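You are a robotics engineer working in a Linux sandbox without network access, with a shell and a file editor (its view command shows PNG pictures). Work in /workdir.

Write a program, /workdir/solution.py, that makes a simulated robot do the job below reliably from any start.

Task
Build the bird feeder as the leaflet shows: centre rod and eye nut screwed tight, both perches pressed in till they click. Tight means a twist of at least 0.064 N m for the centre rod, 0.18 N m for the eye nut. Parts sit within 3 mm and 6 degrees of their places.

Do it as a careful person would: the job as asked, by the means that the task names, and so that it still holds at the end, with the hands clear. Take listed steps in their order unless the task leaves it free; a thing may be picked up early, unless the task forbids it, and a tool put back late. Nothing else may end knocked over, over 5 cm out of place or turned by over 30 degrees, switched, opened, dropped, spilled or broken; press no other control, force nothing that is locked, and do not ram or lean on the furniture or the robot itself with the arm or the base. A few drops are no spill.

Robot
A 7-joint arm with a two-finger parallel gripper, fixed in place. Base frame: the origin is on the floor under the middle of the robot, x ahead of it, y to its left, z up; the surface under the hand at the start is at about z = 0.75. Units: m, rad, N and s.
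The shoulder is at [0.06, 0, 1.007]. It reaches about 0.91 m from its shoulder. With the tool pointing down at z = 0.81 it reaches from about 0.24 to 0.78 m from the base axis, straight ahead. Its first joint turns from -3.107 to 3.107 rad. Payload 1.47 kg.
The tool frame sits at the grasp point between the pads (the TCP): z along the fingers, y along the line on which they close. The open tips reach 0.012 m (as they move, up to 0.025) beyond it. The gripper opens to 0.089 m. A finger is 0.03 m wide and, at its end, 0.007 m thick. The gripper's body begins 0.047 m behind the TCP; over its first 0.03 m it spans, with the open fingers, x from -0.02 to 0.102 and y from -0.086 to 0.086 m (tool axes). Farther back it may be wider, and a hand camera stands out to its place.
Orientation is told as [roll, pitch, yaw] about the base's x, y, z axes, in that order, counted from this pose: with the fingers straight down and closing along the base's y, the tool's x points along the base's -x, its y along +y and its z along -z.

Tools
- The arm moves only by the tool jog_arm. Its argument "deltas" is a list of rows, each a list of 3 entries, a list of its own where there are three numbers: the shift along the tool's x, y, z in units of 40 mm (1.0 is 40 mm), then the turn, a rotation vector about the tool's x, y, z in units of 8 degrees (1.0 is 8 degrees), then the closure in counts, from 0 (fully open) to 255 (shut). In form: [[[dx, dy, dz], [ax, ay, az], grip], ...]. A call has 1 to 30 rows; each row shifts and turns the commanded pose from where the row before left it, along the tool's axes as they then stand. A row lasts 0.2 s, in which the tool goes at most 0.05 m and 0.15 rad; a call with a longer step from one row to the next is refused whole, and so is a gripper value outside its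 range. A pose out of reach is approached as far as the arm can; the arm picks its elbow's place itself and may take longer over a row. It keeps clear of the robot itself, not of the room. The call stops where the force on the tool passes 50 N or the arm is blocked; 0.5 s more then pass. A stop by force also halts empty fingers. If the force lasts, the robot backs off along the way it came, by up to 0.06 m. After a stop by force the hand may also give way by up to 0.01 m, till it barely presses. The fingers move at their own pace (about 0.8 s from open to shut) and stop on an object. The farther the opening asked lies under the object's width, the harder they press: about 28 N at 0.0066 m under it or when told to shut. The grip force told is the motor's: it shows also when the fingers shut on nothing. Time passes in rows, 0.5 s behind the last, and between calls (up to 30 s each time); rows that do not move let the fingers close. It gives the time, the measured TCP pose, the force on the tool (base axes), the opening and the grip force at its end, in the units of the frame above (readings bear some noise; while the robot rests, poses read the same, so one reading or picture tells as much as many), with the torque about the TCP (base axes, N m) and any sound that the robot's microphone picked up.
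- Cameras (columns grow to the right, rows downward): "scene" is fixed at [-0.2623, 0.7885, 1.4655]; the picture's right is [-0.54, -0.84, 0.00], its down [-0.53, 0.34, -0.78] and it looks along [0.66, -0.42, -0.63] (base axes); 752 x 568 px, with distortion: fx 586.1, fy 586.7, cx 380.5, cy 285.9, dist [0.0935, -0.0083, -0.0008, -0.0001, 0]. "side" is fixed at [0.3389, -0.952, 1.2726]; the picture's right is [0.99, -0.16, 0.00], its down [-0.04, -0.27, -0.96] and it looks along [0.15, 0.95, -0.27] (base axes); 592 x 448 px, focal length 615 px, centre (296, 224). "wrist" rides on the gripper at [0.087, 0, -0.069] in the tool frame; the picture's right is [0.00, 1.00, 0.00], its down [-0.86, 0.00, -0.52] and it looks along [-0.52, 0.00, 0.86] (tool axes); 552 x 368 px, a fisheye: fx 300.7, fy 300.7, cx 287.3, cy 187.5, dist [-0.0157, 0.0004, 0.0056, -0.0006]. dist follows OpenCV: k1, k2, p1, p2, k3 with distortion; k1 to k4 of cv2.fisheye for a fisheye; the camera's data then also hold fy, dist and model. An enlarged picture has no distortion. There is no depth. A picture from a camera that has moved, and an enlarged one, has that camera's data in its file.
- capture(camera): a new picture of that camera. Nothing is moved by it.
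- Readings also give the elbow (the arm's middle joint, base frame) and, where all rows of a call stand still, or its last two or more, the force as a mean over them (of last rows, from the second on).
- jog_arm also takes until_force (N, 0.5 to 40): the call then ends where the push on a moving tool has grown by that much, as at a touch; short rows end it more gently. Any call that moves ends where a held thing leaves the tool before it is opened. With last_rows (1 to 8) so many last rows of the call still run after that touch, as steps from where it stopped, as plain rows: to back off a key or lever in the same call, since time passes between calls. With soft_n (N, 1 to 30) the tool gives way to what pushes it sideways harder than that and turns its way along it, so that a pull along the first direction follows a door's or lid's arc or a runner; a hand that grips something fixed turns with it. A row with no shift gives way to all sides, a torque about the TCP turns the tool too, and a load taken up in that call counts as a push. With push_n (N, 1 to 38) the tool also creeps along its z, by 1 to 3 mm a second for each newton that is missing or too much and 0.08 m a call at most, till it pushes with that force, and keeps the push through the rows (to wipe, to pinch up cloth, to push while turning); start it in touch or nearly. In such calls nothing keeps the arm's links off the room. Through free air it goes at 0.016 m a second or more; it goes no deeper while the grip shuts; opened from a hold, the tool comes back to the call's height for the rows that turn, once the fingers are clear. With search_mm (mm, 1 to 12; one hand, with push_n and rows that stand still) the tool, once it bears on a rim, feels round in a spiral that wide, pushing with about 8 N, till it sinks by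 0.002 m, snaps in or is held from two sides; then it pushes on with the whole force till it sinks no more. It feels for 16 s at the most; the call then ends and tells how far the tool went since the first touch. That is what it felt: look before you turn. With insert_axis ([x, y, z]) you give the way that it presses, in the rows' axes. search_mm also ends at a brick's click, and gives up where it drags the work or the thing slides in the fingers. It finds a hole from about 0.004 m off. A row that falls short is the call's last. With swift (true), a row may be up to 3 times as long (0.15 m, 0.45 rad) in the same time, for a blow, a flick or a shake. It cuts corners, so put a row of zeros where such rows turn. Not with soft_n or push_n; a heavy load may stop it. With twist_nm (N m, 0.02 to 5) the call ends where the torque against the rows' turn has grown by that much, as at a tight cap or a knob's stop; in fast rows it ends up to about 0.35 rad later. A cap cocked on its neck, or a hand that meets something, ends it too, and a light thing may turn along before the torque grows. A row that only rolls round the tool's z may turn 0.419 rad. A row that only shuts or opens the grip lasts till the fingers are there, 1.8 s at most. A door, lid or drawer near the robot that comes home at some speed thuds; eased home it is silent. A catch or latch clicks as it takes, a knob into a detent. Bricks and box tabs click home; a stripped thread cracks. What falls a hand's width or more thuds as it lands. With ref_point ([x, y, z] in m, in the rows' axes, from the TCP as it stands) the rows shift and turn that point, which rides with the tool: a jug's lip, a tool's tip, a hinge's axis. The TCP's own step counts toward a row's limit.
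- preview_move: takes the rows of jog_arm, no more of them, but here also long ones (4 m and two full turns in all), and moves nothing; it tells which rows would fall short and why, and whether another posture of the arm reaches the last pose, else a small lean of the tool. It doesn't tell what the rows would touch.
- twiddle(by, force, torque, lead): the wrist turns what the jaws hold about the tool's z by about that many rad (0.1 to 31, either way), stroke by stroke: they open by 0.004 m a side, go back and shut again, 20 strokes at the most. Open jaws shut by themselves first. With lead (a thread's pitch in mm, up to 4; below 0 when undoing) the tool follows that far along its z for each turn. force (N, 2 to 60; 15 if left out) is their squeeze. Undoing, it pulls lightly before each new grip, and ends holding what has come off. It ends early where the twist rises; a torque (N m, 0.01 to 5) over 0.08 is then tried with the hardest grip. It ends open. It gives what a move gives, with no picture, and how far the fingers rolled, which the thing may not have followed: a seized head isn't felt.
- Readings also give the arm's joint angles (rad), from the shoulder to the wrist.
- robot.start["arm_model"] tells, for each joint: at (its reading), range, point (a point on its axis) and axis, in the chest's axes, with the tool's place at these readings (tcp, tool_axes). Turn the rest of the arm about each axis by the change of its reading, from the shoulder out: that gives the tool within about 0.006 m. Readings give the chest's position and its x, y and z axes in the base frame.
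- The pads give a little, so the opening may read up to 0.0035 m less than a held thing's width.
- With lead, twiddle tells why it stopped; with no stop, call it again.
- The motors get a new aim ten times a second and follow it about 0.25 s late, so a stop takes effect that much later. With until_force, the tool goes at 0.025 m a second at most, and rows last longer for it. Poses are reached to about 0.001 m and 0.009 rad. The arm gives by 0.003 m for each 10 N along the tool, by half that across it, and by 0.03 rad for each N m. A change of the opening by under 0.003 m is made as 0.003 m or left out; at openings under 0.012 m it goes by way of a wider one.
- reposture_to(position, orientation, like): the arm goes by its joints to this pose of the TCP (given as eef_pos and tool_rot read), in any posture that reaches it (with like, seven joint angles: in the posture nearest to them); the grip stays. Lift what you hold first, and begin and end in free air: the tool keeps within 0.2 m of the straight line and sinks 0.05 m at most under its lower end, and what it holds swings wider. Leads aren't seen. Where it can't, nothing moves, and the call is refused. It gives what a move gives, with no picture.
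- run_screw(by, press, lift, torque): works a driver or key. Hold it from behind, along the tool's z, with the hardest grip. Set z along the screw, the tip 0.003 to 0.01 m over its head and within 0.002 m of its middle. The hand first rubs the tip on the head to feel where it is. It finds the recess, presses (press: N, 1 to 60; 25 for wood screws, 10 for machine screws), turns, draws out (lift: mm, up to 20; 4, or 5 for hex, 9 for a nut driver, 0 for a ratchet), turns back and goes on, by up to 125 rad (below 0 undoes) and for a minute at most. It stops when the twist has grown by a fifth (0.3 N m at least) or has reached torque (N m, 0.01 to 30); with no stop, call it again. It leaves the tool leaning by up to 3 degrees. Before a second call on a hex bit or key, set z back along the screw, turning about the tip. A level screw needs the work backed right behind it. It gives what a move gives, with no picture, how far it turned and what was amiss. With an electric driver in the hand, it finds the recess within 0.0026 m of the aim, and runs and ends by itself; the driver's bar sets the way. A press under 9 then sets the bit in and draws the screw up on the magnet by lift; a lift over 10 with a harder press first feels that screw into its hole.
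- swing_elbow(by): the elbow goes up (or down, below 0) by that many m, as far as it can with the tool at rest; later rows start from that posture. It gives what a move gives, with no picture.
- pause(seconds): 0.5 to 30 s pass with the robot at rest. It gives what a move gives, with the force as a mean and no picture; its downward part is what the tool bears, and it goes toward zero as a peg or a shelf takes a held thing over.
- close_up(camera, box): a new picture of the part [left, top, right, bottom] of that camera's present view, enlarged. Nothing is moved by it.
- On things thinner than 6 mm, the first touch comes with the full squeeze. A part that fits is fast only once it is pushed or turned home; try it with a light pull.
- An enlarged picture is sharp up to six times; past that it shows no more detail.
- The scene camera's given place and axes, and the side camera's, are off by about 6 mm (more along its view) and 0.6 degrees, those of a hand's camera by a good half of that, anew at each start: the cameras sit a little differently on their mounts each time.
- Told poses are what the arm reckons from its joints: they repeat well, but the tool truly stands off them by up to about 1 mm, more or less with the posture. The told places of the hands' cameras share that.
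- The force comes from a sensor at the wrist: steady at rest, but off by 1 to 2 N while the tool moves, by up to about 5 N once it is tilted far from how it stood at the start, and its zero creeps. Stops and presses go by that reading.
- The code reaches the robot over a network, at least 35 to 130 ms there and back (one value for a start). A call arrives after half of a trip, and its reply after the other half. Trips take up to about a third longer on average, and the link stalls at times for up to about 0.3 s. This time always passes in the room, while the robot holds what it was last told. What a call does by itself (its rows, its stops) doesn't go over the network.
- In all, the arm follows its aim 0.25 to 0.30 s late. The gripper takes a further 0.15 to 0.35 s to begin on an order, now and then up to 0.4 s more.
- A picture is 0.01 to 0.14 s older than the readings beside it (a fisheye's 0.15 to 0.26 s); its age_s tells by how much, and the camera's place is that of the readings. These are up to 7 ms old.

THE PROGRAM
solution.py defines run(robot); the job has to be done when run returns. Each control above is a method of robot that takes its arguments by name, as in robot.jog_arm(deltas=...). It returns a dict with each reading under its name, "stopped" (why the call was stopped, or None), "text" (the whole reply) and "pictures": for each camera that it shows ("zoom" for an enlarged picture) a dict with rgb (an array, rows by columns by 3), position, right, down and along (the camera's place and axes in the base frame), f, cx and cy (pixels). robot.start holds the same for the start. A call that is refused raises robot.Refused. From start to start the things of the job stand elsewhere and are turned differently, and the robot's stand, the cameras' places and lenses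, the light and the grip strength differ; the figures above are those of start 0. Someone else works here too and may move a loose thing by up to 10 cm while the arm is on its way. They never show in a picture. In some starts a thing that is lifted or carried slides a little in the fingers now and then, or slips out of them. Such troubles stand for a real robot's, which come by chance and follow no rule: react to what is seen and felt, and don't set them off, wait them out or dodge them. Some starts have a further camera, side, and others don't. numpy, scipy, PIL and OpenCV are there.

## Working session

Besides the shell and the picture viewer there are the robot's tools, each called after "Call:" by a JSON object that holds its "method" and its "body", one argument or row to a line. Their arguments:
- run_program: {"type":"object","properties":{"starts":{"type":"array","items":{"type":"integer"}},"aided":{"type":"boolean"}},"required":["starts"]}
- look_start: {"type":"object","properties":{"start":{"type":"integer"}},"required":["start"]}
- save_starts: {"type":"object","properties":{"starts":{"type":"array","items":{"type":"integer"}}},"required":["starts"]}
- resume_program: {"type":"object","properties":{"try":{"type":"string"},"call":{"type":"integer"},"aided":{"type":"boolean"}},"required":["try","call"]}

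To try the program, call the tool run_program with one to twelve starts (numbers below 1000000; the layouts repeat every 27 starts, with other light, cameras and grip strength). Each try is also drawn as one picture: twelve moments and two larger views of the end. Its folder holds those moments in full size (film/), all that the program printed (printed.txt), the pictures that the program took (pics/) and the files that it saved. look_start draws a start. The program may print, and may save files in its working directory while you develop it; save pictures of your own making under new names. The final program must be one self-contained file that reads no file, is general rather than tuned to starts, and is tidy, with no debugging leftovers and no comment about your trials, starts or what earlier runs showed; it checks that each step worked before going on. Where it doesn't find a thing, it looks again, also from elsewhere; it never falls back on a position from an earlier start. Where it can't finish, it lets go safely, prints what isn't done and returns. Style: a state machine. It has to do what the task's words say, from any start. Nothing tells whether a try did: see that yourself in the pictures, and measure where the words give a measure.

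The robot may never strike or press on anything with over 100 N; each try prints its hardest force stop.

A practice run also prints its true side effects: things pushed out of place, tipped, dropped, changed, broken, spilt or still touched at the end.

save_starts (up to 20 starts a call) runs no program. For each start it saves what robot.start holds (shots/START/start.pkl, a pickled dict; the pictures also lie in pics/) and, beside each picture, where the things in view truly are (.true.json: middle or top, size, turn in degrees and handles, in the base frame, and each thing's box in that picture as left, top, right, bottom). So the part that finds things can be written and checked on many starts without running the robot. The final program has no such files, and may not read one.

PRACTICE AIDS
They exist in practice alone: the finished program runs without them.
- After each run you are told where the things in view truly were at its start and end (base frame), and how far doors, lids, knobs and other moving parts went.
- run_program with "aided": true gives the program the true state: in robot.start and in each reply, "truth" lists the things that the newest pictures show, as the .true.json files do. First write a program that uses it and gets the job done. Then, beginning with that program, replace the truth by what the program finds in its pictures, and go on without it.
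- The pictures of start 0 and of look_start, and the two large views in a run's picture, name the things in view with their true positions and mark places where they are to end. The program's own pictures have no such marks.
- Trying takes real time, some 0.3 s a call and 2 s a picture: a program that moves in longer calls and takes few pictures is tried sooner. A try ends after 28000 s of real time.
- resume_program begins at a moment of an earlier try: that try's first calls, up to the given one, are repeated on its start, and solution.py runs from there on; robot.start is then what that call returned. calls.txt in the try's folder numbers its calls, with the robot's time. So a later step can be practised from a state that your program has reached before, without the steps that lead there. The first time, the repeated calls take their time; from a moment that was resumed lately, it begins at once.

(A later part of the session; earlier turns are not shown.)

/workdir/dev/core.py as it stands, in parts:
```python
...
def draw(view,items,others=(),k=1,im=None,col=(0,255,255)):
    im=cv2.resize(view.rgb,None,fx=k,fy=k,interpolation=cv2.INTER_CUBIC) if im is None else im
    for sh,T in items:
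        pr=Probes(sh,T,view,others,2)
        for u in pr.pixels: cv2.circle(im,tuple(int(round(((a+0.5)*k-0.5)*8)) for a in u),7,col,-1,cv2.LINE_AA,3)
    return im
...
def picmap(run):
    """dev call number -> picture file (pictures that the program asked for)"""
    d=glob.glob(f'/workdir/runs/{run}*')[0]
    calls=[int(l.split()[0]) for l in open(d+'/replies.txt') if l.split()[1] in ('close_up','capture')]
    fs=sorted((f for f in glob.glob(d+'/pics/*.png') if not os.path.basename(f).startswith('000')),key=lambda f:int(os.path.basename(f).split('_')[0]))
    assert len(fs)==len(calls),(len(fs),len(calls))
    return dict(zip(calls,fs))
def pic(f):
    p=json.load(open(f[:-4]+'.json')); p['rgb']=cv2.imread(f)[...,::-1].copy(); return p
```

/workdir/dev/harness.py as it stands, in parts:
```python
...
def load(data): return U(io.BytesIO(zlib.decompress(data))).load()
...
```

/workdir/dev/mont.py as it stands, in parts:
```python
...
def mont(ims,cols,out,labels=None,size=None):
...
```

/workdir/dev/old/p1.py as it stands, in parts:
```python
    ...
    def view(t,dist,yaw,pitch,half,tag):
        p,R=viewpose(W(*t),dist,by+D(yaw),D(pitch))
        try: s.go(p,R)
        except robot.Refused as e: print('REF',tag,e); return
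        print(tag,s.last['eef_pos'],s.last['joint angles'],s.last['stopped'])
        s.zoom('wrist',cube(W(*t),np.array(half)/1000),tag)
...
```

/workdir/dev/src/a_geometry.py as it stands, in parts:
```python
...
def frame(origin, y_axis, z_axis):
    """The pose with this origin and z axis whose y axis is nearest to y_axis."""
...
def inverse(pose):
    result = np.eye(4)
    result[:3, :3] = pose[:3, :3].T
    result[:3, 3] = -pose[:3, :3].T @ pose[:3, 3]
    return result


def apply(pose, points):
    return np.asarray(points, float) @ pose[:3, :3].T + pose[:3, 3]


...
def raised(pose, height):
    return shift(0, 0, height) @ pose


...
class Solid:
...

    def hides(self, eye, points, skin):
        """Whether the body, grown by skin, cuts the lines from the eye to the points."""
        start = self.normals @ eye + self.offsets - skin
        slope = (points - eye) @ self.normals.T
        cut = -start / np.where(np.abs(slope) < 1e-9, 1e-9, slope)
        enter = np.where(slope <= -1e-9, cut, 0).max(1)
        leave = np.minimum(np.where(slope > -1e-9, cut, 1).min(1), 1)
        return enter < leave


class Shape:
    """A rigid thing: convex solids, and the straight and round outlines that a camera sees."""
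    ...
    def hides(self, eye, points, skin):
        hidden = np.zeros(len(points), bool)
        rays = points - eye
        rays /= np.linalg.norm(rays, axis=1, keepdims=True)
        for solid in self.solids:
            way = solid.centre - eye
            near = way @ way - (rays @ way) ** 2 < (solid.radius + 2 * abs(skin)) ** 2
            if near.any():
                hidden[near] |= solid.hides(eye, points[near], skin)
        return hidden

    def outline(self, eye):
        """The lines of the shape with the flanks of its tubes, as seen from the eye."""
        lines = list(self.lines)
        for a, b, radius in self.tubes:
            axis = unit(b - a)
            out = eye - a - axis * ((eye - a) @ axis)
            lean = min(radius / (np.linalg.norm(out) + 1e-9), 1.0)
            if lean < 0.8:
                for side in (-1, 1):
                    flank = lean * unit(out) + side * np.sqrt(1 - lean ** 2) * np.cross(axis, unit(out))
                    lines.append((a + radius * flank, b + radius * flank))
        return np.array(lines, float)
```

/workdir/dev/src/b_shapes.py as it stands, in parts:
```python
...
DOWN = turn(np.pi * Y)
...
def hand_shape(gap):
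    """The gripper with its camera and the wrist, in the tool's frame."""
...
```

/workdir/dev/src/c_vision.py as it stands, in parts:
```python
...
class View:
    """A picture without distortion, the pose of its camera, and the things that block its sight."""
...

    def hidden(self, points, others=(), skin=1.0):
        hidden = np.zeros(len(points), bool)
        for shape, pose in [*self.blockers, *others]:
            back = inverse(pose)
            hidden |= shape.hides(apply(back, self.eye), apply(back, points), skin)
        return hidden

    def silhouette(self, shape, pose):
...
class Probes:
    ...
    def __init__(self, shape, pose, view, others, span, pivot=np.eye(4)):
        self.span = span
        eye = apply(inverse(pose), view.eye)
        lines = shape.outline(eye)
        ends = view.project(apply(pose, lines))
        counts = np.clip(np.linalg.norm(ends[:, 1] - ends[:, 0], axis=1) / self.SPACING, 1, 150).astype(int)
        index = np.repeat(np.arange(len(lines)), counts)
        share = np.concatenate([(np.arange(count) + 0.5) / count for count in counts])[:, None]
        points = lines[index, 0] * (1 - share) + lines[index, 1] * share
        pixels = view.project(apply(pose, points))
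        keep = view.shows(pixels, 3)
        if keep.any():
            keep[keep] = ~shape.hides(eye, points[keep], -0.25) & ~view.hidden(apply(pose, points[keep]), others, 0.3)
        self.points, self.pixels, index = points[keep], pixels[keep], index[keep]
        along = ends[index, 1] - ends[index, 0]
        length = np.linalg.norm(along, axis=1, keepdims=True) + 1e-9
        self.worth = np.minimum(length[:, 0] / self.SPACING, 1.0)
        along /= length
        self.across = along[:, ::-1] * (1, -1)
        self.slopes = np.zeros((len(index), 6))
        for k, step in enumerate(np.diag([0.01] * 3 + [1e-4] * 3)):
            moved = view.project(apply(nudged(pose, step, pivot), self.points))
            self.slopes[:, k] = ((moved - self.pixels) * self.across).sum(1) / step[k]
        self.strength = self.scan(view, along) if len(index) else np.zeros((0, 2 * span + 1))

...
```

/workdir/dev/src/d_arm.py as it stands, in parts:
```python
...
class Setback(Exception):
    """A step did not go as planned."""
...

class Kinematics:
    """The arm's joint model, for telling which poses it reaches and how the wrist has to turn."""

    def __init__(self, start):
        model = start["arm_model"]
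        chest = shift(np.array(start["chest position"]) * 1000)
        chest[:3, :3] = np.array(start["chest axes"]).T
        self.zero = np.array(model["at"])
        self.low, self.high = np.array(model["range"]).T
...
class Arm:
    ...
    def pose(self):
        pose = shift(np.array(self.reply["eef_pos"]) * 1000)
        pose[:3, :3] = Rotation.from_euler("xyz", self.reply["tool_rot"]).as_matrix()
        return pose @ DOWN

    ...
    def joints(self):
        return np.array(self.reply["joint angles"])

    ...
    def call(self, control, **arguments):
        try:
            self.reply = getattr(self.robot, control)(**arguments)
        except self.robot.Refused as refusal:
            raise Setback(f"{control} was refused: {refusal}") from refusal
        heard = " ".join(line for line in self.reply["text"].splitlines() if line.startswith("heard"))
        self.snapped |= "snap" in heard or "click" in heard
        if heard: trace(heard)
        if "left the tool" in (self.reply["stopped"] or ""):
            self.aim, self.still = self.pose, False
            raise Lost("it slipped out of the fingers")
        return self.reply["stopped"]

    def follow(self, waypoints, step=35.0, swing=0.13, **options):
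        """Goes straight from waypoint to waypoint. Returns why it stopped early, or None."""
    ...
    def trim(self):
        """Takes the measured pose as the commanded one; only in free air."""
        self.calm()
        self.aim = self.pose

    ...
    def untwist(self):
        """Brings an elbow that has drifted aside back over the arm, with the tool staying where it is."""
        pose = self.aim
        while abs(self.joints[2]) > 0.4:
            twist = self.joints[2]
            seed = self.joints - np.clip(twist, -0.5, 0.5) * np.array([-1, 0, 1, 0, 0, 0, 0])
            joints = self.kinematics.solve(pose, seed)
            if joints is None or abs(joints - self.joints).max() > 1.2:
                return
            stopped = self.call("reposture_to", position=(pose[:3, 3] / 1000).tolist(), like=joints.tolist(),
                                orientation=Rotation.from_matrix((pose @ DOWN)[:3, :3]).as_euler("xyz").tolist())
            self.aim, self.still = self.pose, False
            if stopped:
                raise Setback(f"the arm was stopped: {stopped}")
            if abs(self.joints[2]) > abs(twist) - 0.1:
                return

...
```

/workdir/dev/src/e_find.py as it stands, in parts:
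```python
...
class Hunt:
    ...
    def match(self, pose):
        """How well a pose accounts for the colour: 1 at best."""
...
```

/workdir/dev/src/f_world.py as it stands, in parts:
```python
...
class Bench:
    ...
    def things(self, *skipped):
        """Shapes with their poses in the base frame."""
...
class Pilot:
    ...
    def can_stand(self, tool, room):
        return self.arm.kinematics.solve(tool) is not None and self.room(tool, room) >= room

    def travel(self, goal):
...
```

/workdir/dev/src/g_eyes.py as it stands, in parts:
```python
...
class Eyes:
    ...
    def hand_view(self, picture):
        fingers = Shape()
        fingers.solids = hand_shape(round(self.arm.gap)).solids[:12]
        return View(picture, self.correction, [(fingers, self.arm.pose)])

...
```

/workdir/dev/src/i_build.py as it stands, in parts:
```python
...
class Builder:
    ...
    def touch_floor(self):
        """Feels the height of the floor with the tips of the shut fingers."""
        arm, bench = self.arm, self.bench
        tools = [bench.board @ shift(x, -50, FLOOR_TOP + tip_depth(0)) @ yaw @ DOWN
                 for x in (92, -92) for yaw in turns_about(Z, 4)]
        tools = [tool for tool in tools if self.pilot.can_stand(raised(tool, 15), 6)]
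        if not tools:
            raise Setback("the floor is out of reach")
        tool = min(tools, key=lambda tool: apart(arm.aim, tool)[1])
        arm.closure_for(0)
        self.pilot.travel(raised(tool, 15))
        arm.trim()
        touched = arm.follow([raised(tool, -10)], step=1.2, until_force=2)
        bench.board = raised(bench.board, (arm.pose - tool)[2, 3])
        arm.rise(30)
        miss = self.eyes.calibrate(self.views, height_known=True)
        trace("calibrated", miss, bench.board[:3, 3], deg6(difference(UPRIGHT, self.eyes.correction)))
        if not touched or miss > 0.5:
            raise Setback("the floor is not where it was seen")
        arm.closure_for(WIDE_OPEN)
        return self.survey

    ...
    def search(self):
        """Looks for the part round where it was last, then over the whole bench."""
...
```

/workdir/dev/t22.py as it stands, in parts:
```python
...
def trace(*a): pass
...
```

```bash
cd /workdir/dev; sed -n 300,600p src/i_build.py
```

```text
                       [*bench.things(part, FLOOR, BOARD), (part.shape, arm.pose @ self.pilot.held)])
        slide = self.slide_seen()
        if self.measures < 2 and np.linalg.norm(slide * (1, 1, 1, 0, 100, 0)) > 2.5:
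            return self.measure
        return {GABLE: self.tilt_in, TROUGH: self.tilt_in, CUP: self.tilt_in, PANE: self.slide_in}.get(part.kind, self.lower)

    def measure(self):
        """Holds the part up to the fixed cameras, to see how it lies in the fingers now."""
        self.measures += 1
        self.eyes.show_to_room()
        self.allow_for(self.slide_seen())
        return self.carry

    # ---- putting it in ----

    def state(self, tag):
        trace(tag, self.height(), deg6(difference(self.bench.board @ shift(self.target[:3, 3]), self.arm.pose @ self.pilot.held @ inverse(self.target) @ shift(self.target[:3, 3]))),
              self.arm.force, self.arm.gap, (self.arm.reply["stopped"] or "")[:20])

    def guide(self, poses, force, step=4.0):
        """Takes the held part through poses on the board. Says whether it met less than this force."""
        return not self.arm.follow([self.tool_for(pose) for pose in poses], step, 0.04, until_force=force)

    def tilt_in(self):
        """Sets one corner into its slot, slides it against the walls, and rights the part on the way down."""
        part, target = self.part, self.target
        across = (1, 0) if self.misses % 2 == 0 else (0.8, 0.6)
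        half, tilt, inside = {GABLE: ((6, 30), (8, 3.5), (2.6, 3.5)),
                              TROUGH: ((62, 3), (2, 12), (3.5, 2.2)),
                              CUP: np.outer((17, 8, 3.2), across)}[part.kind]
        inside = np.multiply(inside, (1, 1.35, 0.7)[self.misses % 3])
        hand = apply(inverse(self.bench.board), self.tool_for(target)[:3, 3])
        sides = np.where(np.abs(target[:2, 3]) > 1, np.sign(target[:2, 3]), np.copysign(1, hand[:2])) * np.sign(half)
        corner = target[:3, 3] + np.append(sides * half, part.rim)
        lean = np.cross(Z, np.append(sides * rad(tilt), 0))

        def pose(inward, depth, share):
            return shift(-np.append(sides * inward, depth)) @ about(corner, share * lean) @ raised(target, part.rim)

        self.guide([pose(inside, -6, 1)], 6, step=8)
        for stage, force in (((inside, 2, 1), 6), ((-1.3, 2.8, 1), 10), ((-1, 3.8, 0), 10)):
            self.guide([pose(*stage)], force)
            self.state("stage")
        self.guide([raised(target, 2), raised(target, -0.5)], 6)
        self.state("down")
        if part.rim - 4 < self.height() < part.rim + 2 and part.kind is not TROUGH:
            self.arm.feel_for_hole(3)
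            self.state("felt")
        if 1.5 < self.height() < part.rim - 2.5:
            self.arm.follow([raised(self.arm.aim, -self.height() - 2)], step=4, until_force=12)
            self.state("down")
        if self.height() > part.rim - 4:
            raise Setback("it does not go in")
        return self.release

    def slide_in(self):
        """Hooks one end of a pane into its groove, then the other, each from the low side of the gable's slope."""
        target = self.target
        side = np.sign(target[1, 3])
        end = np.copysign(1, apply(inverse(self.bench.board), self.tool_for(target)[:3, 3])[0])
        higher = (0, 1, -1)[self.misses % 3]

        def pose(along, first, second):
            first, second = (np.array([x * 53.5, side * out, GROOVE_LIP - target[2, 3] + up + higher])
                             for x, (out, up) in ((end, first), (-end, second)))
            tilt = turn(np.cross(end * X, unit(first - second)))
            foot = target[:3, 3]
            return shift(foot + first + end * along * X) @ tilt @ shift(-foot - end * 53.5 * X) @ target

        for stage in ((-1.5, (3, 5), (3, 13)), (-1.5, (3, 0.6), (3, 8.6)), (-1.5, (-1, 0.6), (-1, 8.6)),
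                      (-1.5, (-0.8, -3), (-0.8, 5)), (1.4, (0, -3), (3, 5)), (1.4, (0, -3.5), (3, 0.6)),
                      (1.4, (0, -3.5), (-1, 0.6)), (1.2, (0, -5), (-0.8, -4)), (0, (0, -9), (0, -9))):
            if not self.guide([pose(*stage)], 4):
                self.state(str(stage))
                raise Setback("it does not go in")
        self.guide([raised(target, -1)], 5)
        self.state("down")
        if self.height() > 9:
            raise Setback("it does not go in")
        return self.release

    def lower(self):
        """Lowers a part straight, and feels for the way where it meets a rim."""
        part, arm = self.part, self.arm
        for twist in rad([0, 0.5, -1, 1.5, -2]):
            arm.follow([raised(arm.aim, -self.height() - 1.5)], step=4, until_force=5)
            self.state("down")
            if self.height() < 3:
                return self.centre_grip if part.twist else self.release
            if self.height() > part.rim + 3:
                break
            arm.follow([about(apply(arm.aim @ self.pilot.held, (0, 0, 0)), twist * Z) @ arm.aim])
            arm.feel_for_hole(3)
            self.state("felt")
        raise Setback("it does not go in")

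    def centre_grip(self):
        """Takes a new grip on a part that stands on its thread, if it has slid off the axis of the hand."""
        arm = self.arm
        tool = arm.aim @ self.pilot.held @ self.plan.grip.pose
        self.bench.note(self.part, arm.pose @ self.pilot.held)
        self.pilot.load = None
        if np.dot(apart(arm.aim, tool), (1, 40)) > 2:
            arm.set_gap(self.plan.take.opening)
            arm.move(tool, step=3)
            arm.set_gap(0)
            self.pilot.held = inverse(self.plan.grip.pose)
        return self.screw

    def twist_on(self, angle, **options):
        """Turns the held part on its thread. Says whether the twist stopped it."""
        arm = self.arm
        stopped = arm.follow([arm.aim @ shift(0, 0, share * angle / (2 * np.pi)) @ turn(Z * share * angle)
                              for share in (0.5, 1)], swing=0.2, **options)
        self.bench.note(self.part, arm.pose @ self.pilot.held)
        return stopped

    def grip_anew(self):
        """Lets go, takes the wrist half a turn back, and grips again at the height that the thread has reached."""
        arm = self.arm
        arm.set_gap(20 if self.part.kind is ROD else 44)
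        self.slack = arm.twist
        back = raised(arm.aim, max(-self.height() - self.part.release - 1, 0))
        arm.move(*[back @ turn(-Z * np.pi * share) for share in (0.5, 1)], swing=0.4)
        arm.set_gap(0)
        if not self.grips_it():
            raise Setback("the fingers did not get it")

    def screw(self):
        """Turns the part by half turns, with a new grip after each, till it resists."""
        while self.strokes < 36:
            self.strokes += 1
            if self.arm.joints[6] > 1.0:
                self.grip_anew()
            stopped = self.twist_on(min(1.5 - self.arm.joints[6], np.pi), twist_nm=0.04 + 0.35 * self.part.twist)
            if stopped or self.strokes < 3: self.state(f"stroke {self.strokes} {self.arm.joints[6]} {self.arm.reply['moment']}")
            if stopped:
                return self.tighten
        self.strokes = 0
        raise Setback("it does not come tight")

    def tighten(self):
        """Turns on in small steps till the twist is well over what is asked."""
        part, arm = self.part, self.arm
        log = []
        for step in range(30):
            if arm.joints[6] > 2.4:
                self.grip_anew()
            self.twist_on(0.1)
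            first = self.slack - arm.twist
            arm.rest(1)
            lasting = self.slack - arm.twist
            log.append((round(first * 100), round(lasting * 100)))
            if lasting > 1.25 * part.twist + 0.01 or first > 2 * part.twist + 0.01:
                trace("twist", self.slack, log)
                part.fast = True
                part.place = shift(part.place[:3, 3]) @ turn(Z * heading(part.pose[:3, 0]))
                return self.release
            if step > 1 and first < 0.035 + 0.1 * part.twist:
                break
        trace("NOTE not tight yet", self.slack, log)
        return self.screw

    def let_go(self, opening):
        self.arm.set_gap(opening)
        self.pilot.load = None
        self.arm.rise(30)

    def release(self):
        part = self.part
        part.pose = raised(part.place, part.release * (part.kind is PERCH))
        self.let_go(self.plan.put.opening)
        return self.press if part.kind is PERCH else self.check

    def press(self):
        """Presses a perch into its clips with the tips of the shut fingers, harder each time, till it clicks."""
        part, arm = self.part, self.arm
        tool = self.planner.press(part)
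        arm.closure_for(0)
        self.pilot.travel(raised(tool, 18))
        arm.trim()
        for force in (12, 20, 28, 35, 40):
            if not arm.follow([raised(tool, 8), raised(tool, -3 - 0.6 * force)][force > 12:], step=1.5, until_force=force):
                raise Setback("it is not in its clips")
            height = (arm.pose - tool)[2, 3]
            trace("press", force, height, deg6(difference(tool, arm.pose)), arm.force, arm.snapped)
            if height < 1.6 and (arm.snapped or force == 40):
                arm.snapped, part.fast, part.pose = False, True, part.place
                arm.rise(30)
                arm.closure_for(WIDE_OPEN)
                return self.check
        raise Setback("it does not click")

    def check(self):
        """Looks, from more sides if need be, whether the part sits in its place."""
        part, bench, self.views = self.part, self.bench, []
        centre = apply(bench.board @ part.place, part.shape.centre)
        inward = heading(bench.board[:3, :3] @ -part.place[:3, 3]) if part.place[:2, 3].any() else heading(centre)
        pivot = shift(part.shape.centre)
        for veer, slant in rad([(-40, 45), (40, 45), (0, 10), (100, 35)]):
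            views = self.eyes.look_at(centre, part.shape, inward + veer, slant, 30)
            if views and not self.views:
                views += self.eyes.from_the_room(apply(bench.board @ part.place, part.shape.corners))
            self.views += views
            seen = fit(part.shape, bench.board @ part.place, self.views, (1, 1, 5, 3, 3, 1), bench.things(part, FLOOR), pivot)
            bench.note(part, seen.pose)
            trace("check", len(self.views), seen.share, seen.length, deg6(difference(part.place @ pivot, part.pose @ pivot)), true_at(self, bench.board @ part.place))
            if seen.share > 0.55 and seen.length > 30 and part.sits():
                show(self.views, part.shape, seen.pose, bench.things(part, FLOOR))
                if part.kind is CUP:
                    bench.note(part, self.mouth_known(seen.pose))
                part.fitted = part.sits()
                break
        if not part.fitted:
            raise Setback("it does not sit in its place")
        part.pose = part.place
        return self.choose

    # ---- trouble, and the end ----

    def recover(self):
        """Gets the hand clear after a setback, and picks the step to go on with."""
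        arm, pilot, part = self.arm, self.pilot, self.part
        if self.holding():
            self.misses += 1
            arm.rise(np.clip(part.rim + 15 - self.height(), 5, 160))
            if part.rack is None and self.misses % 3 == 0:
                self.turn_back()
                return self.carry
            return self.measure
        if pilot.load is not None:
            self.bench.note(part, arm.pose @ pilot.held)
            self.trouble = Lost(self.trouble)
        self.let_go(max(arm.gap, self.plan.take.opening if self.plan else WIDE_OPEN))
        if part is None:
            return self.find_board
        return self.search if part.pose is None or isinstance(self.trouble, Lost) else self.locate

    def turn_back(self):
        """Changes the plan, so that the part goes back to where it was taken from."""
        self.plan = self.plan._replace(put=self.plan.take, final=False)
        self.target = inverse(self.bench.board) @ self.plan.take.pose

    def give_up(self):
        """Puts back what is in the fingers, and lets go."""
        trace("GIVE UP")
        if self.holding():
            with contextlib.suppress(Setback):
                self.arm.rise(40)
                self.turn_back()
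                self.carry()
            with contextlib.suppress(Setback):
                self.arm.follow([raised(self.arm.aim, -self.height() - 8)], step=3, until_force=3)
        with contextlib.suppress(Setback):
            self.let_go(max(self.arm.gap, self.plan.take.opening if self.plan else WIDE_OPEN))
        print(f"Stopped at the {self.part.name if self.part else 'feeder floor'}: {self.trouble}.")
        return self.report

    def inspect(self):
        """Has a last look at the feeder from above, and goes back to a part that has left its place."""
        bench, views = self.bench, []
        for azimuth in rad([60, 120]):
            if self.eyes.go_to_see(apply(bench.board, 50 * Z), 380, heading(bench.board[:3, 0]) + azimuth, rad(25)):
                views.append(self.eyes.close(apply(bench.board, ball(50 * Z, 150)), 0))
        self.see_floor(views, bench.things(FLOOR, BOARD))
        for part in bench.parts:
            seen = fit(part.shape, bench.pose(part), views, (1, 1, 1, 1, 1, 1), bench.things(part, FLOOR))
            trace("inspect", part.name, seen.share, seen.length)
            if seen.length > 40 and seen.share < 0.3 and not part.doubted:
                part.fitted, part.doubted = False, True
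        return self.report if all(part.fitted for part in bench.parts) else self.choose

    def report(self):
        missing = [part.name for part in self.bench.parts if not part.fitted]
        print(f"Not done: {', '.join(missing)}." if missing else "The bird feeder is built.")


def run(robot):
    builder = Builder(robot)
    builder.work(builder.find_board)
```

```bash
cd /workdir/dev; python - <<'E'
import re
def sub(f,a,b):
    s=open(f).read(); assert s.count(a)==1,(f,a,s.count(a)); open(f,'w').write(s.replace(a,b))
sub('src/g_eyes.py','''        return View(picture, self.correction, [(fingers, self.arm.pose)])''','''        picture = {**picture, "position": apply(self.arm.pose, self.mount[:3, 3]) / 1000}
        return View(picture, self.correction, [(fingers, self.arm.pose)])''')
sub('src/i_build.py','''self.pilot.can_stand(raised(tool, 15), 6)]''','''self.pilot.can_stand(raised(tool, 20), 6)]''')
sub('src/i_build.py','''        self.pilot.travel(raised(tool, 15))
        arm.trim()
        touched = arm.follow([raised(tool, -10)], step=1.2, until_force=2)''','''        self.pilot.travel(raised(tool, 20))
        arm.trim()
        touched = arm.follow([raised(tool, -18)], step=1.3, until_force=2)''')
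sub('src/d_arm.py','''            stopped = self.call("reposture_to", position=(pose[:3, 3] / 1000).tolist(), like=joints.tolist(),
                                orientation=Rotation.from_matrix((pose @ DOWN)[:3, :3]).as_euler("xyz").tolist())
''','''            try:
                stopped = self.call("reposture_to", position=(pose[:3, 3] / 1000).tolist(), like=joints.tolist(),
                                    orientation=Rotation.from_matrix((pose @ DOWN)[:3, :3]).as_euler("xyz").tolist())
            except Refusal:
                return
''')
sub('src/d_arm.py','''            raise Setback(f"{control} was refused: {refusal}") from refusal''','''            raise Refusal(f"{control} was refused: {refusal}") from refusal''')
sub('src/d_arm.py','''class Kinematics:''','''class Refusal(Setback):
    """The robot has refused a call, and nothing has moved."""


class Kinematics:''')
E
cat sb.py rp.py sh.py; ls /workdir/runs; ls /workdir/runs/024_start21* | head -30; df -h /workdir | tail -1
```

```text
import re,sys,glob
for d in sorted(sum([glob.glob(f'/workdir/runs/{r}*') for r in sys.argv[1:]],[])):
    head=''; out=[]; last=None
    for l in open(d+'/trace.txt'):
        m=re.match(r'\s+\[(\d+)\] t=(\d+) (\w+) (.*)',l)
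        if m: head=f'{m.group(1)} {m.group(3)} {m.group(4)}'
        elif re.search('SETBACK|GIVE UP|thud|crack|Error|NOTE',l):
            if (l,head.split()[1:])!=last: out.append(head+': '+l.strip()[:90])
            last=(l,head.split()[1:])
    print(d.split('/')[-1],l.strip(),*out,sep='\n   ')
"""rp.py run first last : compact replies"""
import sys,glob,re
d=glob.glob(f'/workdir/runs/{sys.argv[1]}*')[0]; a,b=int(sys.argv[2]),int(sys.argv[3])
for l in open(d+'/replies.txt'):
    n=int(l.split()[0])
    if a<=n<=b and ('close_up' not in l[:20] and 'capture' not in l[:20]):
        g=lambda k:(re.search(k+r': (\[.*?\]|[^|]*)',l) or [0,''])[1].strip()
        st=re.search(r'(stopped[^|]*|heard[^|]*)',l)
        print(n,l.split(' clock')[0].split(' ',1)[1][:50].replace('jog_arm ',''),'t',g('clock'),g('eef_pos'),'F',g('mean force') or g('wrist_force'),'M',g('moment'),'gap',g('finger_gap'),st[1][:60] if st else '')
"""sh.py run first last [size] [cols] -> /tmp/a.png montage of show_ pictures"""
import sys,glob
from PIL import Image
from mont import mont
fs=[f for r in sys.argv[1].split(',') for f in sorted(glob.glob(f'/workdir/runs/{r}*/show_*.jpg')) if int(sys.argv[2])<=int(f.split('show_')[1][:4])<=int(sys.argv[3])]
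size=int(sys.argv[4]) if len(sys.argv)>4 else 400
mont([Image.open(f) for f in fs],int(sys.argv[5]) if len(sys.argv)>5 else 4,'/tmp/a.png',[f.split('show_')[1][:4] for f in fs],size); print(len(fs))
022_start15
022_start19
022_start24
022_start4
022_start7
022_start9
024_start15
024_start16
024_start17
024_start18
024_start20
024_start21
024_start22
024_start23
024_start25
024_start26
024_start7
024_start9
calls.txt
ck_0000_calibrate.bin
ck_0000_find_board.bin
ck_0017_touch_floor.bin
ck_0022_survey.bin
ck_0043_choose.bin
ck_0043_locate.bin
ck_0052_take.bin
ck_0057_lift.bin
ck_0062_carry.bin
ck_0063_recover.bin
ck_0065_search.bin
ck_0177_recover.bin
ck_0179_search.bin
ck_0257_recover.bin
ck_0259_search.bin
ck_0327_locate.bin
ck_0333_recover.bin
ck_0335_search.bin
ck_0401_locate.bin
ck_0407_recover.bin
ck_0409_search.bin
ck_0497_locate.bin
ck_0502_recover.bin
ck_0504_locate.bin
ck_0509_recover.bin
ck_0511_locate.bin
ck_0516_recover.bin
ck_0518_locate.bin
ck_0523_recover.bin
/dev/vda        252G   12G   70G  15% /
```

View /tmp/a.png

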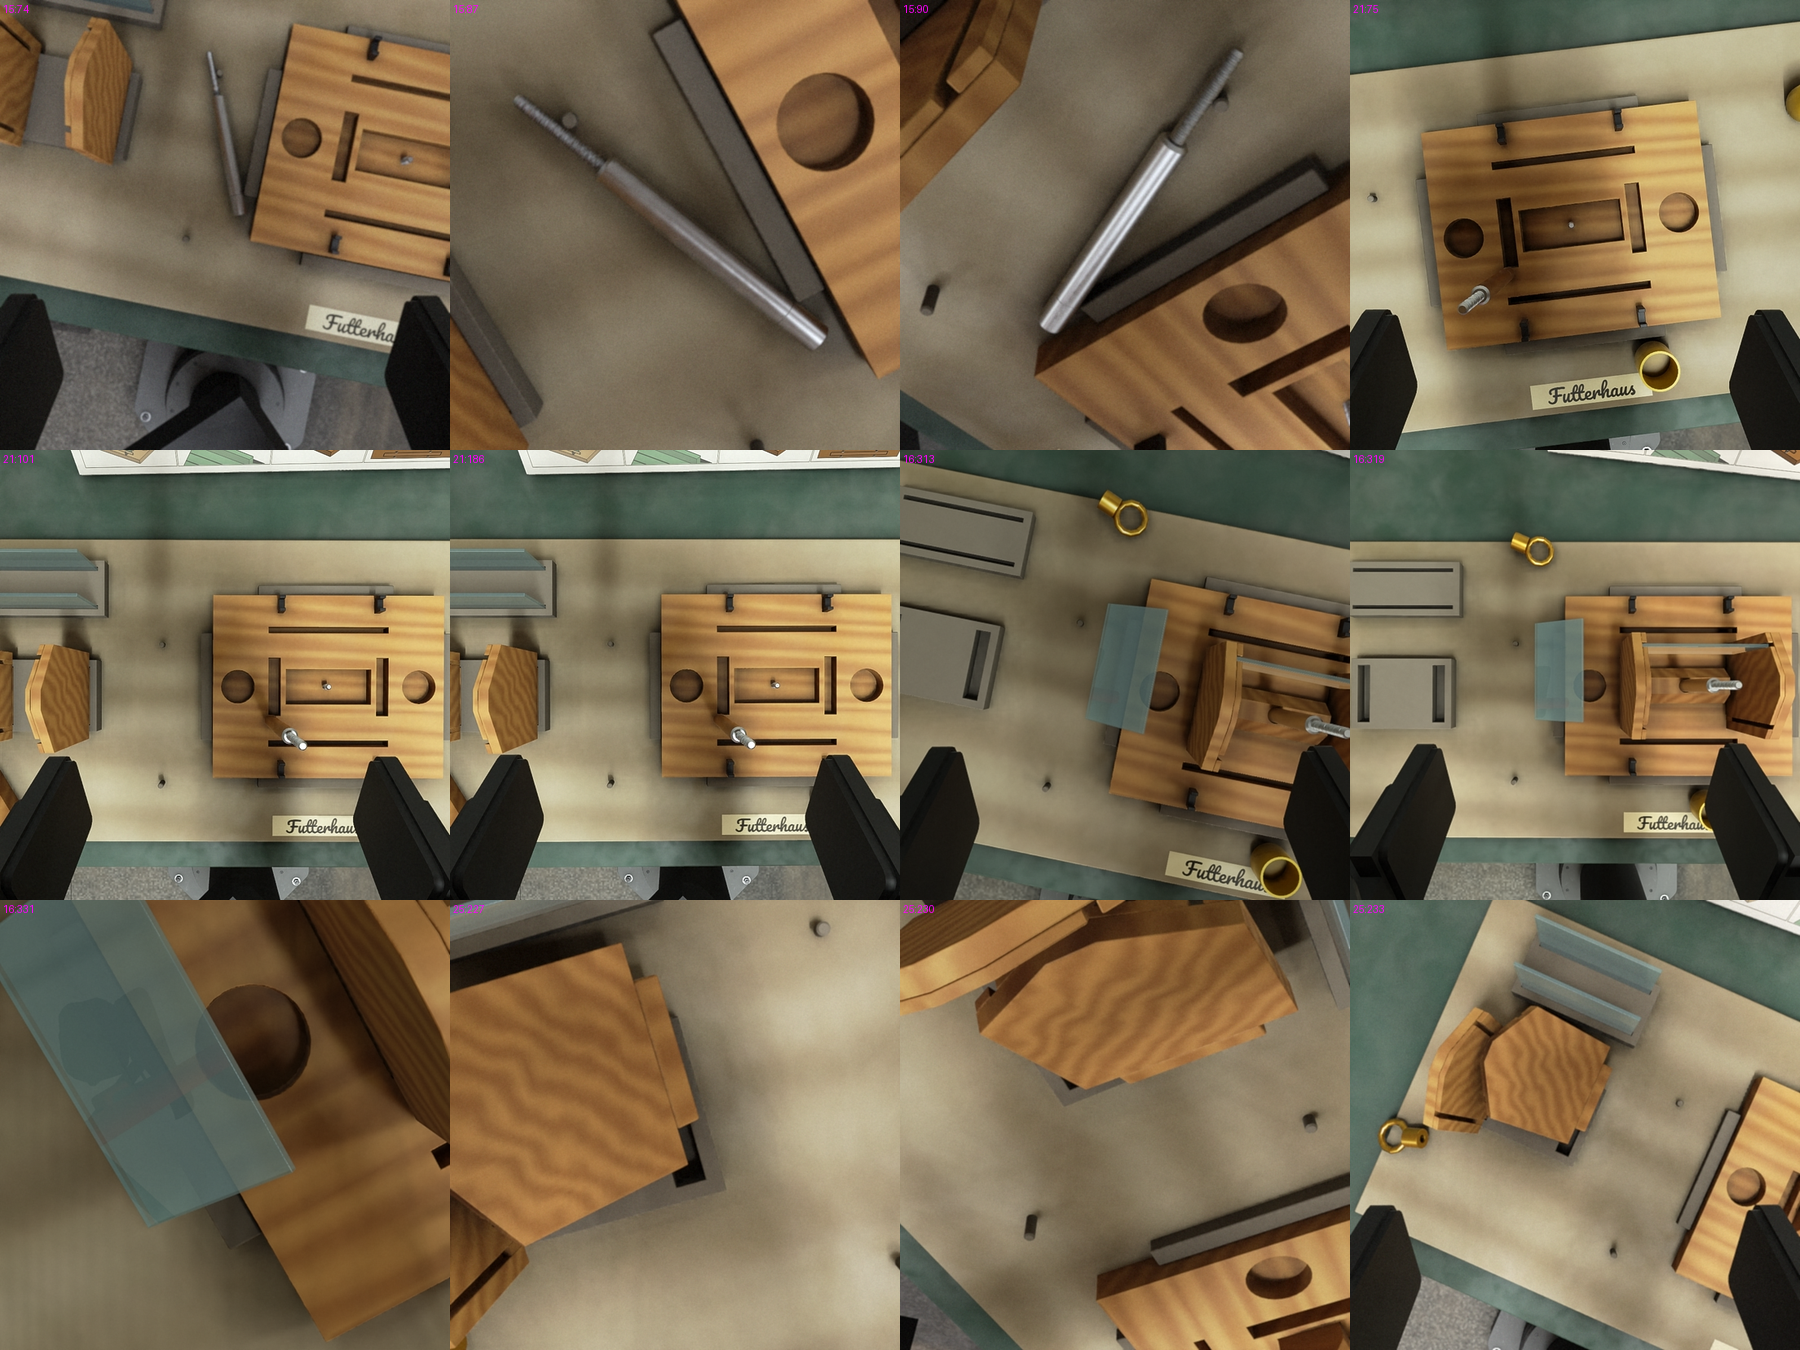

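```bash
cd /workdir/dev; for d in /workdir/runs/02[24]*; do echo "== $(basename $d)"; python - $d <<'E'
import sys,re
import numpy as np
head=''
n=0
for l in open(sys.argv[1]+'/trace.txt'):
    m=re.match(r'\s+\[(\d+)\] t=(\d+) (\w+) (.*)',l)
    if m:
        head=f'{m.group(1)} t={m.group(2)} {m.group(3)} {m.group(4)}'
        if m.group(3)=='take': n+=1
    elif 'slipped' in l: print('   take#',n,head,'SLIPPED')
    elif 'in hand' in l:
        t=re.search(r'TRUE \[(.*?)\] tilt (\S+)',l)
        if t:
            v=np.array(t.group(1).split(),float)
            if np.linalg.norm(v)>4: print('   take#',n,head,v,t.group(2))
print('   takes',n)
E
done
```

```text
== 022_start15
   take# 5 294 t=514 line_up second gable wall [ 0.5 -3.  -3.5] 4/0
   take# 5 307 t=525 line_up second gable wall [ 0.2 -2.2 -4. ] 3/0
   take# 7 412 t=652 line_up second pane [  0.3  -0.1 -20.8] 6/0
   take# 7 423 t=662 line_up second pane [ -0.5   0.1 -21.6] 5/0
   take# 7 433 t=671 line_up second pane [ -0.7   0.  -21.4] 5/0
   take# 8 661 t=1041 line_up second pane [  2.4   0.8 -16. ] 2/0
   take# 8 672 t=1051 line_up second pane [  2.7   0.1 -15.4] 2/0
   take# 8 682 t=1061 line_up second pane [  2.3   0.7 -15.4] 2/0
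   take# 8 703 t=1085 line_up second pane [  1.5   0.3 -15.3] 2/0
   take# 8 718 t=1100 measure second pane SLIPPED
   takes 8
== 022_start19
   takes 26
== 022_start24
   take# 3 219 t=396 line_up first gable wall [-0.9  3.  -6. ] 4/0
   take# 8 466 t=739 line_up second trough board [ 0.2  0.1 -4.2] 4/0
   takes 15
== 022_start4
   take# 4 256 t=420 line_up second gable wall [-0.  -1.9 -4.1] 3/0
   take# 10 516 t=810 carry first seed cup SLIPPED
   takes 26
== 022_start7
   take# 1 64 t=124 line_up centre rod [  0.3   1.  -18.3] 0/0
   take# 1 78 t=154 line_up centre rod [  0.5   0.6 -18.4] 0/0
   take# 1 95 t=184 line_up centre rod [  0.    0.7 -17.5] 0/0
   take# 1 102 t=189 measure centre rod SLIPPED
   takes 1
== 022_start9
   takes 14
== 024_start15
   take# 1 62 t=99 carry centre rod SLIPPED
   takes 1
== 024_start16
   take# 3 189 t=343 measure first gable wall [ 2.  -0.5 -3.6] 25/25
   take# 6 307 t=512 carry second pane SLIPPED
   takes 6
== 024_start17
   takes 15
== 024_start18
   takes 18
== 024_start20
   takes 16
== 024_start21
   take# 1 62 t=102 carry centre rod SLIPPED
   takes 1
== 024_start22
   takes 21
== 024_start23
   takes 22
== 024_start25
   take# 3 221 t=383 carry first gable wall SLIPPED
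   takes 10
== 024_start26
   takes 9
== 024_start7
   take# 5 253 t=442 lift second gable wall [ -0.1   0.5 -11.6] 1/0
   takes 17
== 024_start9
   takes 11
```

```bash
cd /workdir/dev; cp -r src old/src_024; python - <<'E'
def sub(f,a,b):
    s=open(f).read(); assert s.count(a)==1,(f,a,s.count(a)); open(f,'w').write(s.replace(a,b))
sub('src/a_geometry.py','''    def hides(self, eye, points, skin):
        """Whether the body, grown by skin, cuts the lines from the eye to the points."""''','''    def entry(self, eye, points, skin):
        """At which share of the way from the eye to each point the body, grown by skin, is met; else at 1."""''')
sub('src/a_geometry.py','''        return enter < leave
''','''        return np.where(enter < leave, enter, 1)
''')
sub('src/a_geometry.py','''    def hides(self, eye, points, skin):
        hidden = np.zeros(len(points), bool)
''','''    def entry(self, eye, points, skin=0.0):
        shares = np.ones(len(points))
''')
sub('src/a_geometry.py','''                hidden[near] |= solid.hides(eye, points[near], skin)
        return hidden
''','''                shares[near] = np.minimum(shares[near], solid.entry(eye, points[near], skin))
        return shares
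''')
sub('src/a_geometry.py','''        return np.array(lines, float)
''','''        return np.array(lines, float)


def first_hit(things, eye, points, skin=0.0):
    """At which share of the way from the eye to each point the first of these shapes, in their poses, is met."""
    shares = np.ones(len(points))
    for shape, pose in things:
        back = inverse(pose)
        shares = np.minimum(shares, shape.entry(apply(back, eye), apply(back, points), skin))
    return shares
''')
sub('src/c_vision.py','''    def hidden(self, points, others=(), skin=1.0):
        hidden = np.zeros(len(points), bool)
        for shape, pose in [*self.blockers, *others]:
            back = inverse(pose)
            hidden |= shape.hides(apply(back, self.eye), apply(back, points), skin)
        return hidden
''','''    def sees(self, points, others):
        return first_hit([*self.blockers, *others], self.eye, points, 0.3) == 1
''')
sub('src/c_vision.py','''keep[keep] = ~shape.hides(eye, points[keep], -0.25) & ~view.hidden(apply(pose, points[keep]), others, 0.3)''','''keep[keep] = (shape.entry(eye, points[keep], -0.25) == 1) & view.sees(apply(pose, points[keep]), others)''')
E
grep -n "hidden\|hides" src/*.py harness.py core.py
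cat > data.py <<'E'
from core import *
def views_of(run, b, calls):
    pm=picmap(run); out=[]
    for c in calls:
        p=pic(pm[c]); told=frame(np.array(p['position'])*1000,p['down'],p['along'])
        fingers=Shape(); fingers.solids=hand_shape(89).solids[:12]
        out.append(View(p,b.eyes.correction,[(fingers,told@inverse(b.eyes.mount))]))
    return out
def lastck(run,call,st='*'):
    fs=[f for f in sorted(glob.glob(f'/workdir/runs/{run}/ck_*_{st}.bin')) if int(os.path.basename(f)[3:7])<=call]
    return load(open(fs[-1],'rb').read())[0]
DROPS=[('024_start15',[74],[87,90],(285,427,768)),('024_start21',[75],[101,186],(336,336,853)),('024_start16',[313],[319,331,336],(323,489,777)),('024_start25',[233],[227,230],(206,605,813))]
E
python - <<'E'
from data import *
for run,a,b in (('022_start7',102,135),('022_start15',718,740),('022_start4',516,540)):
    pm=picmap(run); print(run,[(c,pic(f)['rgb'].shape[:2],round(pic(f)['f'])) for c,f in pm.items() if a<=c<=b])
b=lastck('024_start15',74,'search')
vs=views_of('024_start15',b,[74,87,90])
for v in vs: print(v.size,v.focal,v.eye)
ims=[draw(v,b.bench.things(b.part),b.bench.things(b.part)) for v in vs]
b=lastck('024_start16',313,'search')
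ims+=[draw(v,b.bench.things(b.part),b.bench.things(b.part)) for v in views_of('024_start16',b,[313])]
b=lastck('024_start25',233,'search')
ims+=[draw(v,b.bench.things(b.part),b.bench.things(b.part)) for v in views_of('024_start25',b,[233,227])]
from PIL import Image
mont([Image.fromarray(i) for i in ims],3,'/tmp/a.png',list('abcdef'),620)
E
```

```text
022_start7 [(110, (552, 552), 523), (115, (552, 552), 934), (118, (552, 552), 910), (123, (552, 552), 500), (126, (552, 552), 891), (129, (552, 552), 908), (134, (552, 552), 425)]
022_start15 [(724, (552, 552), 510), (729, (552, 552), 997), (732, (552, 552), 1014), (735, (552, 552), 991), (738, (552, 552), 1013)]
022_start4 [(523, (552, 552), 522), (528, (552, 552), 1645), (531, (552, 552), 1578), (535, (552, 552), 1464)]
[552 552] 515.7 [ 241.14  358.39 1140.53]
[552 552] 913.2 [ 329.66  435.54 1047.61]
[552 552] 890.2 [268.1  593.78 992.26]
```

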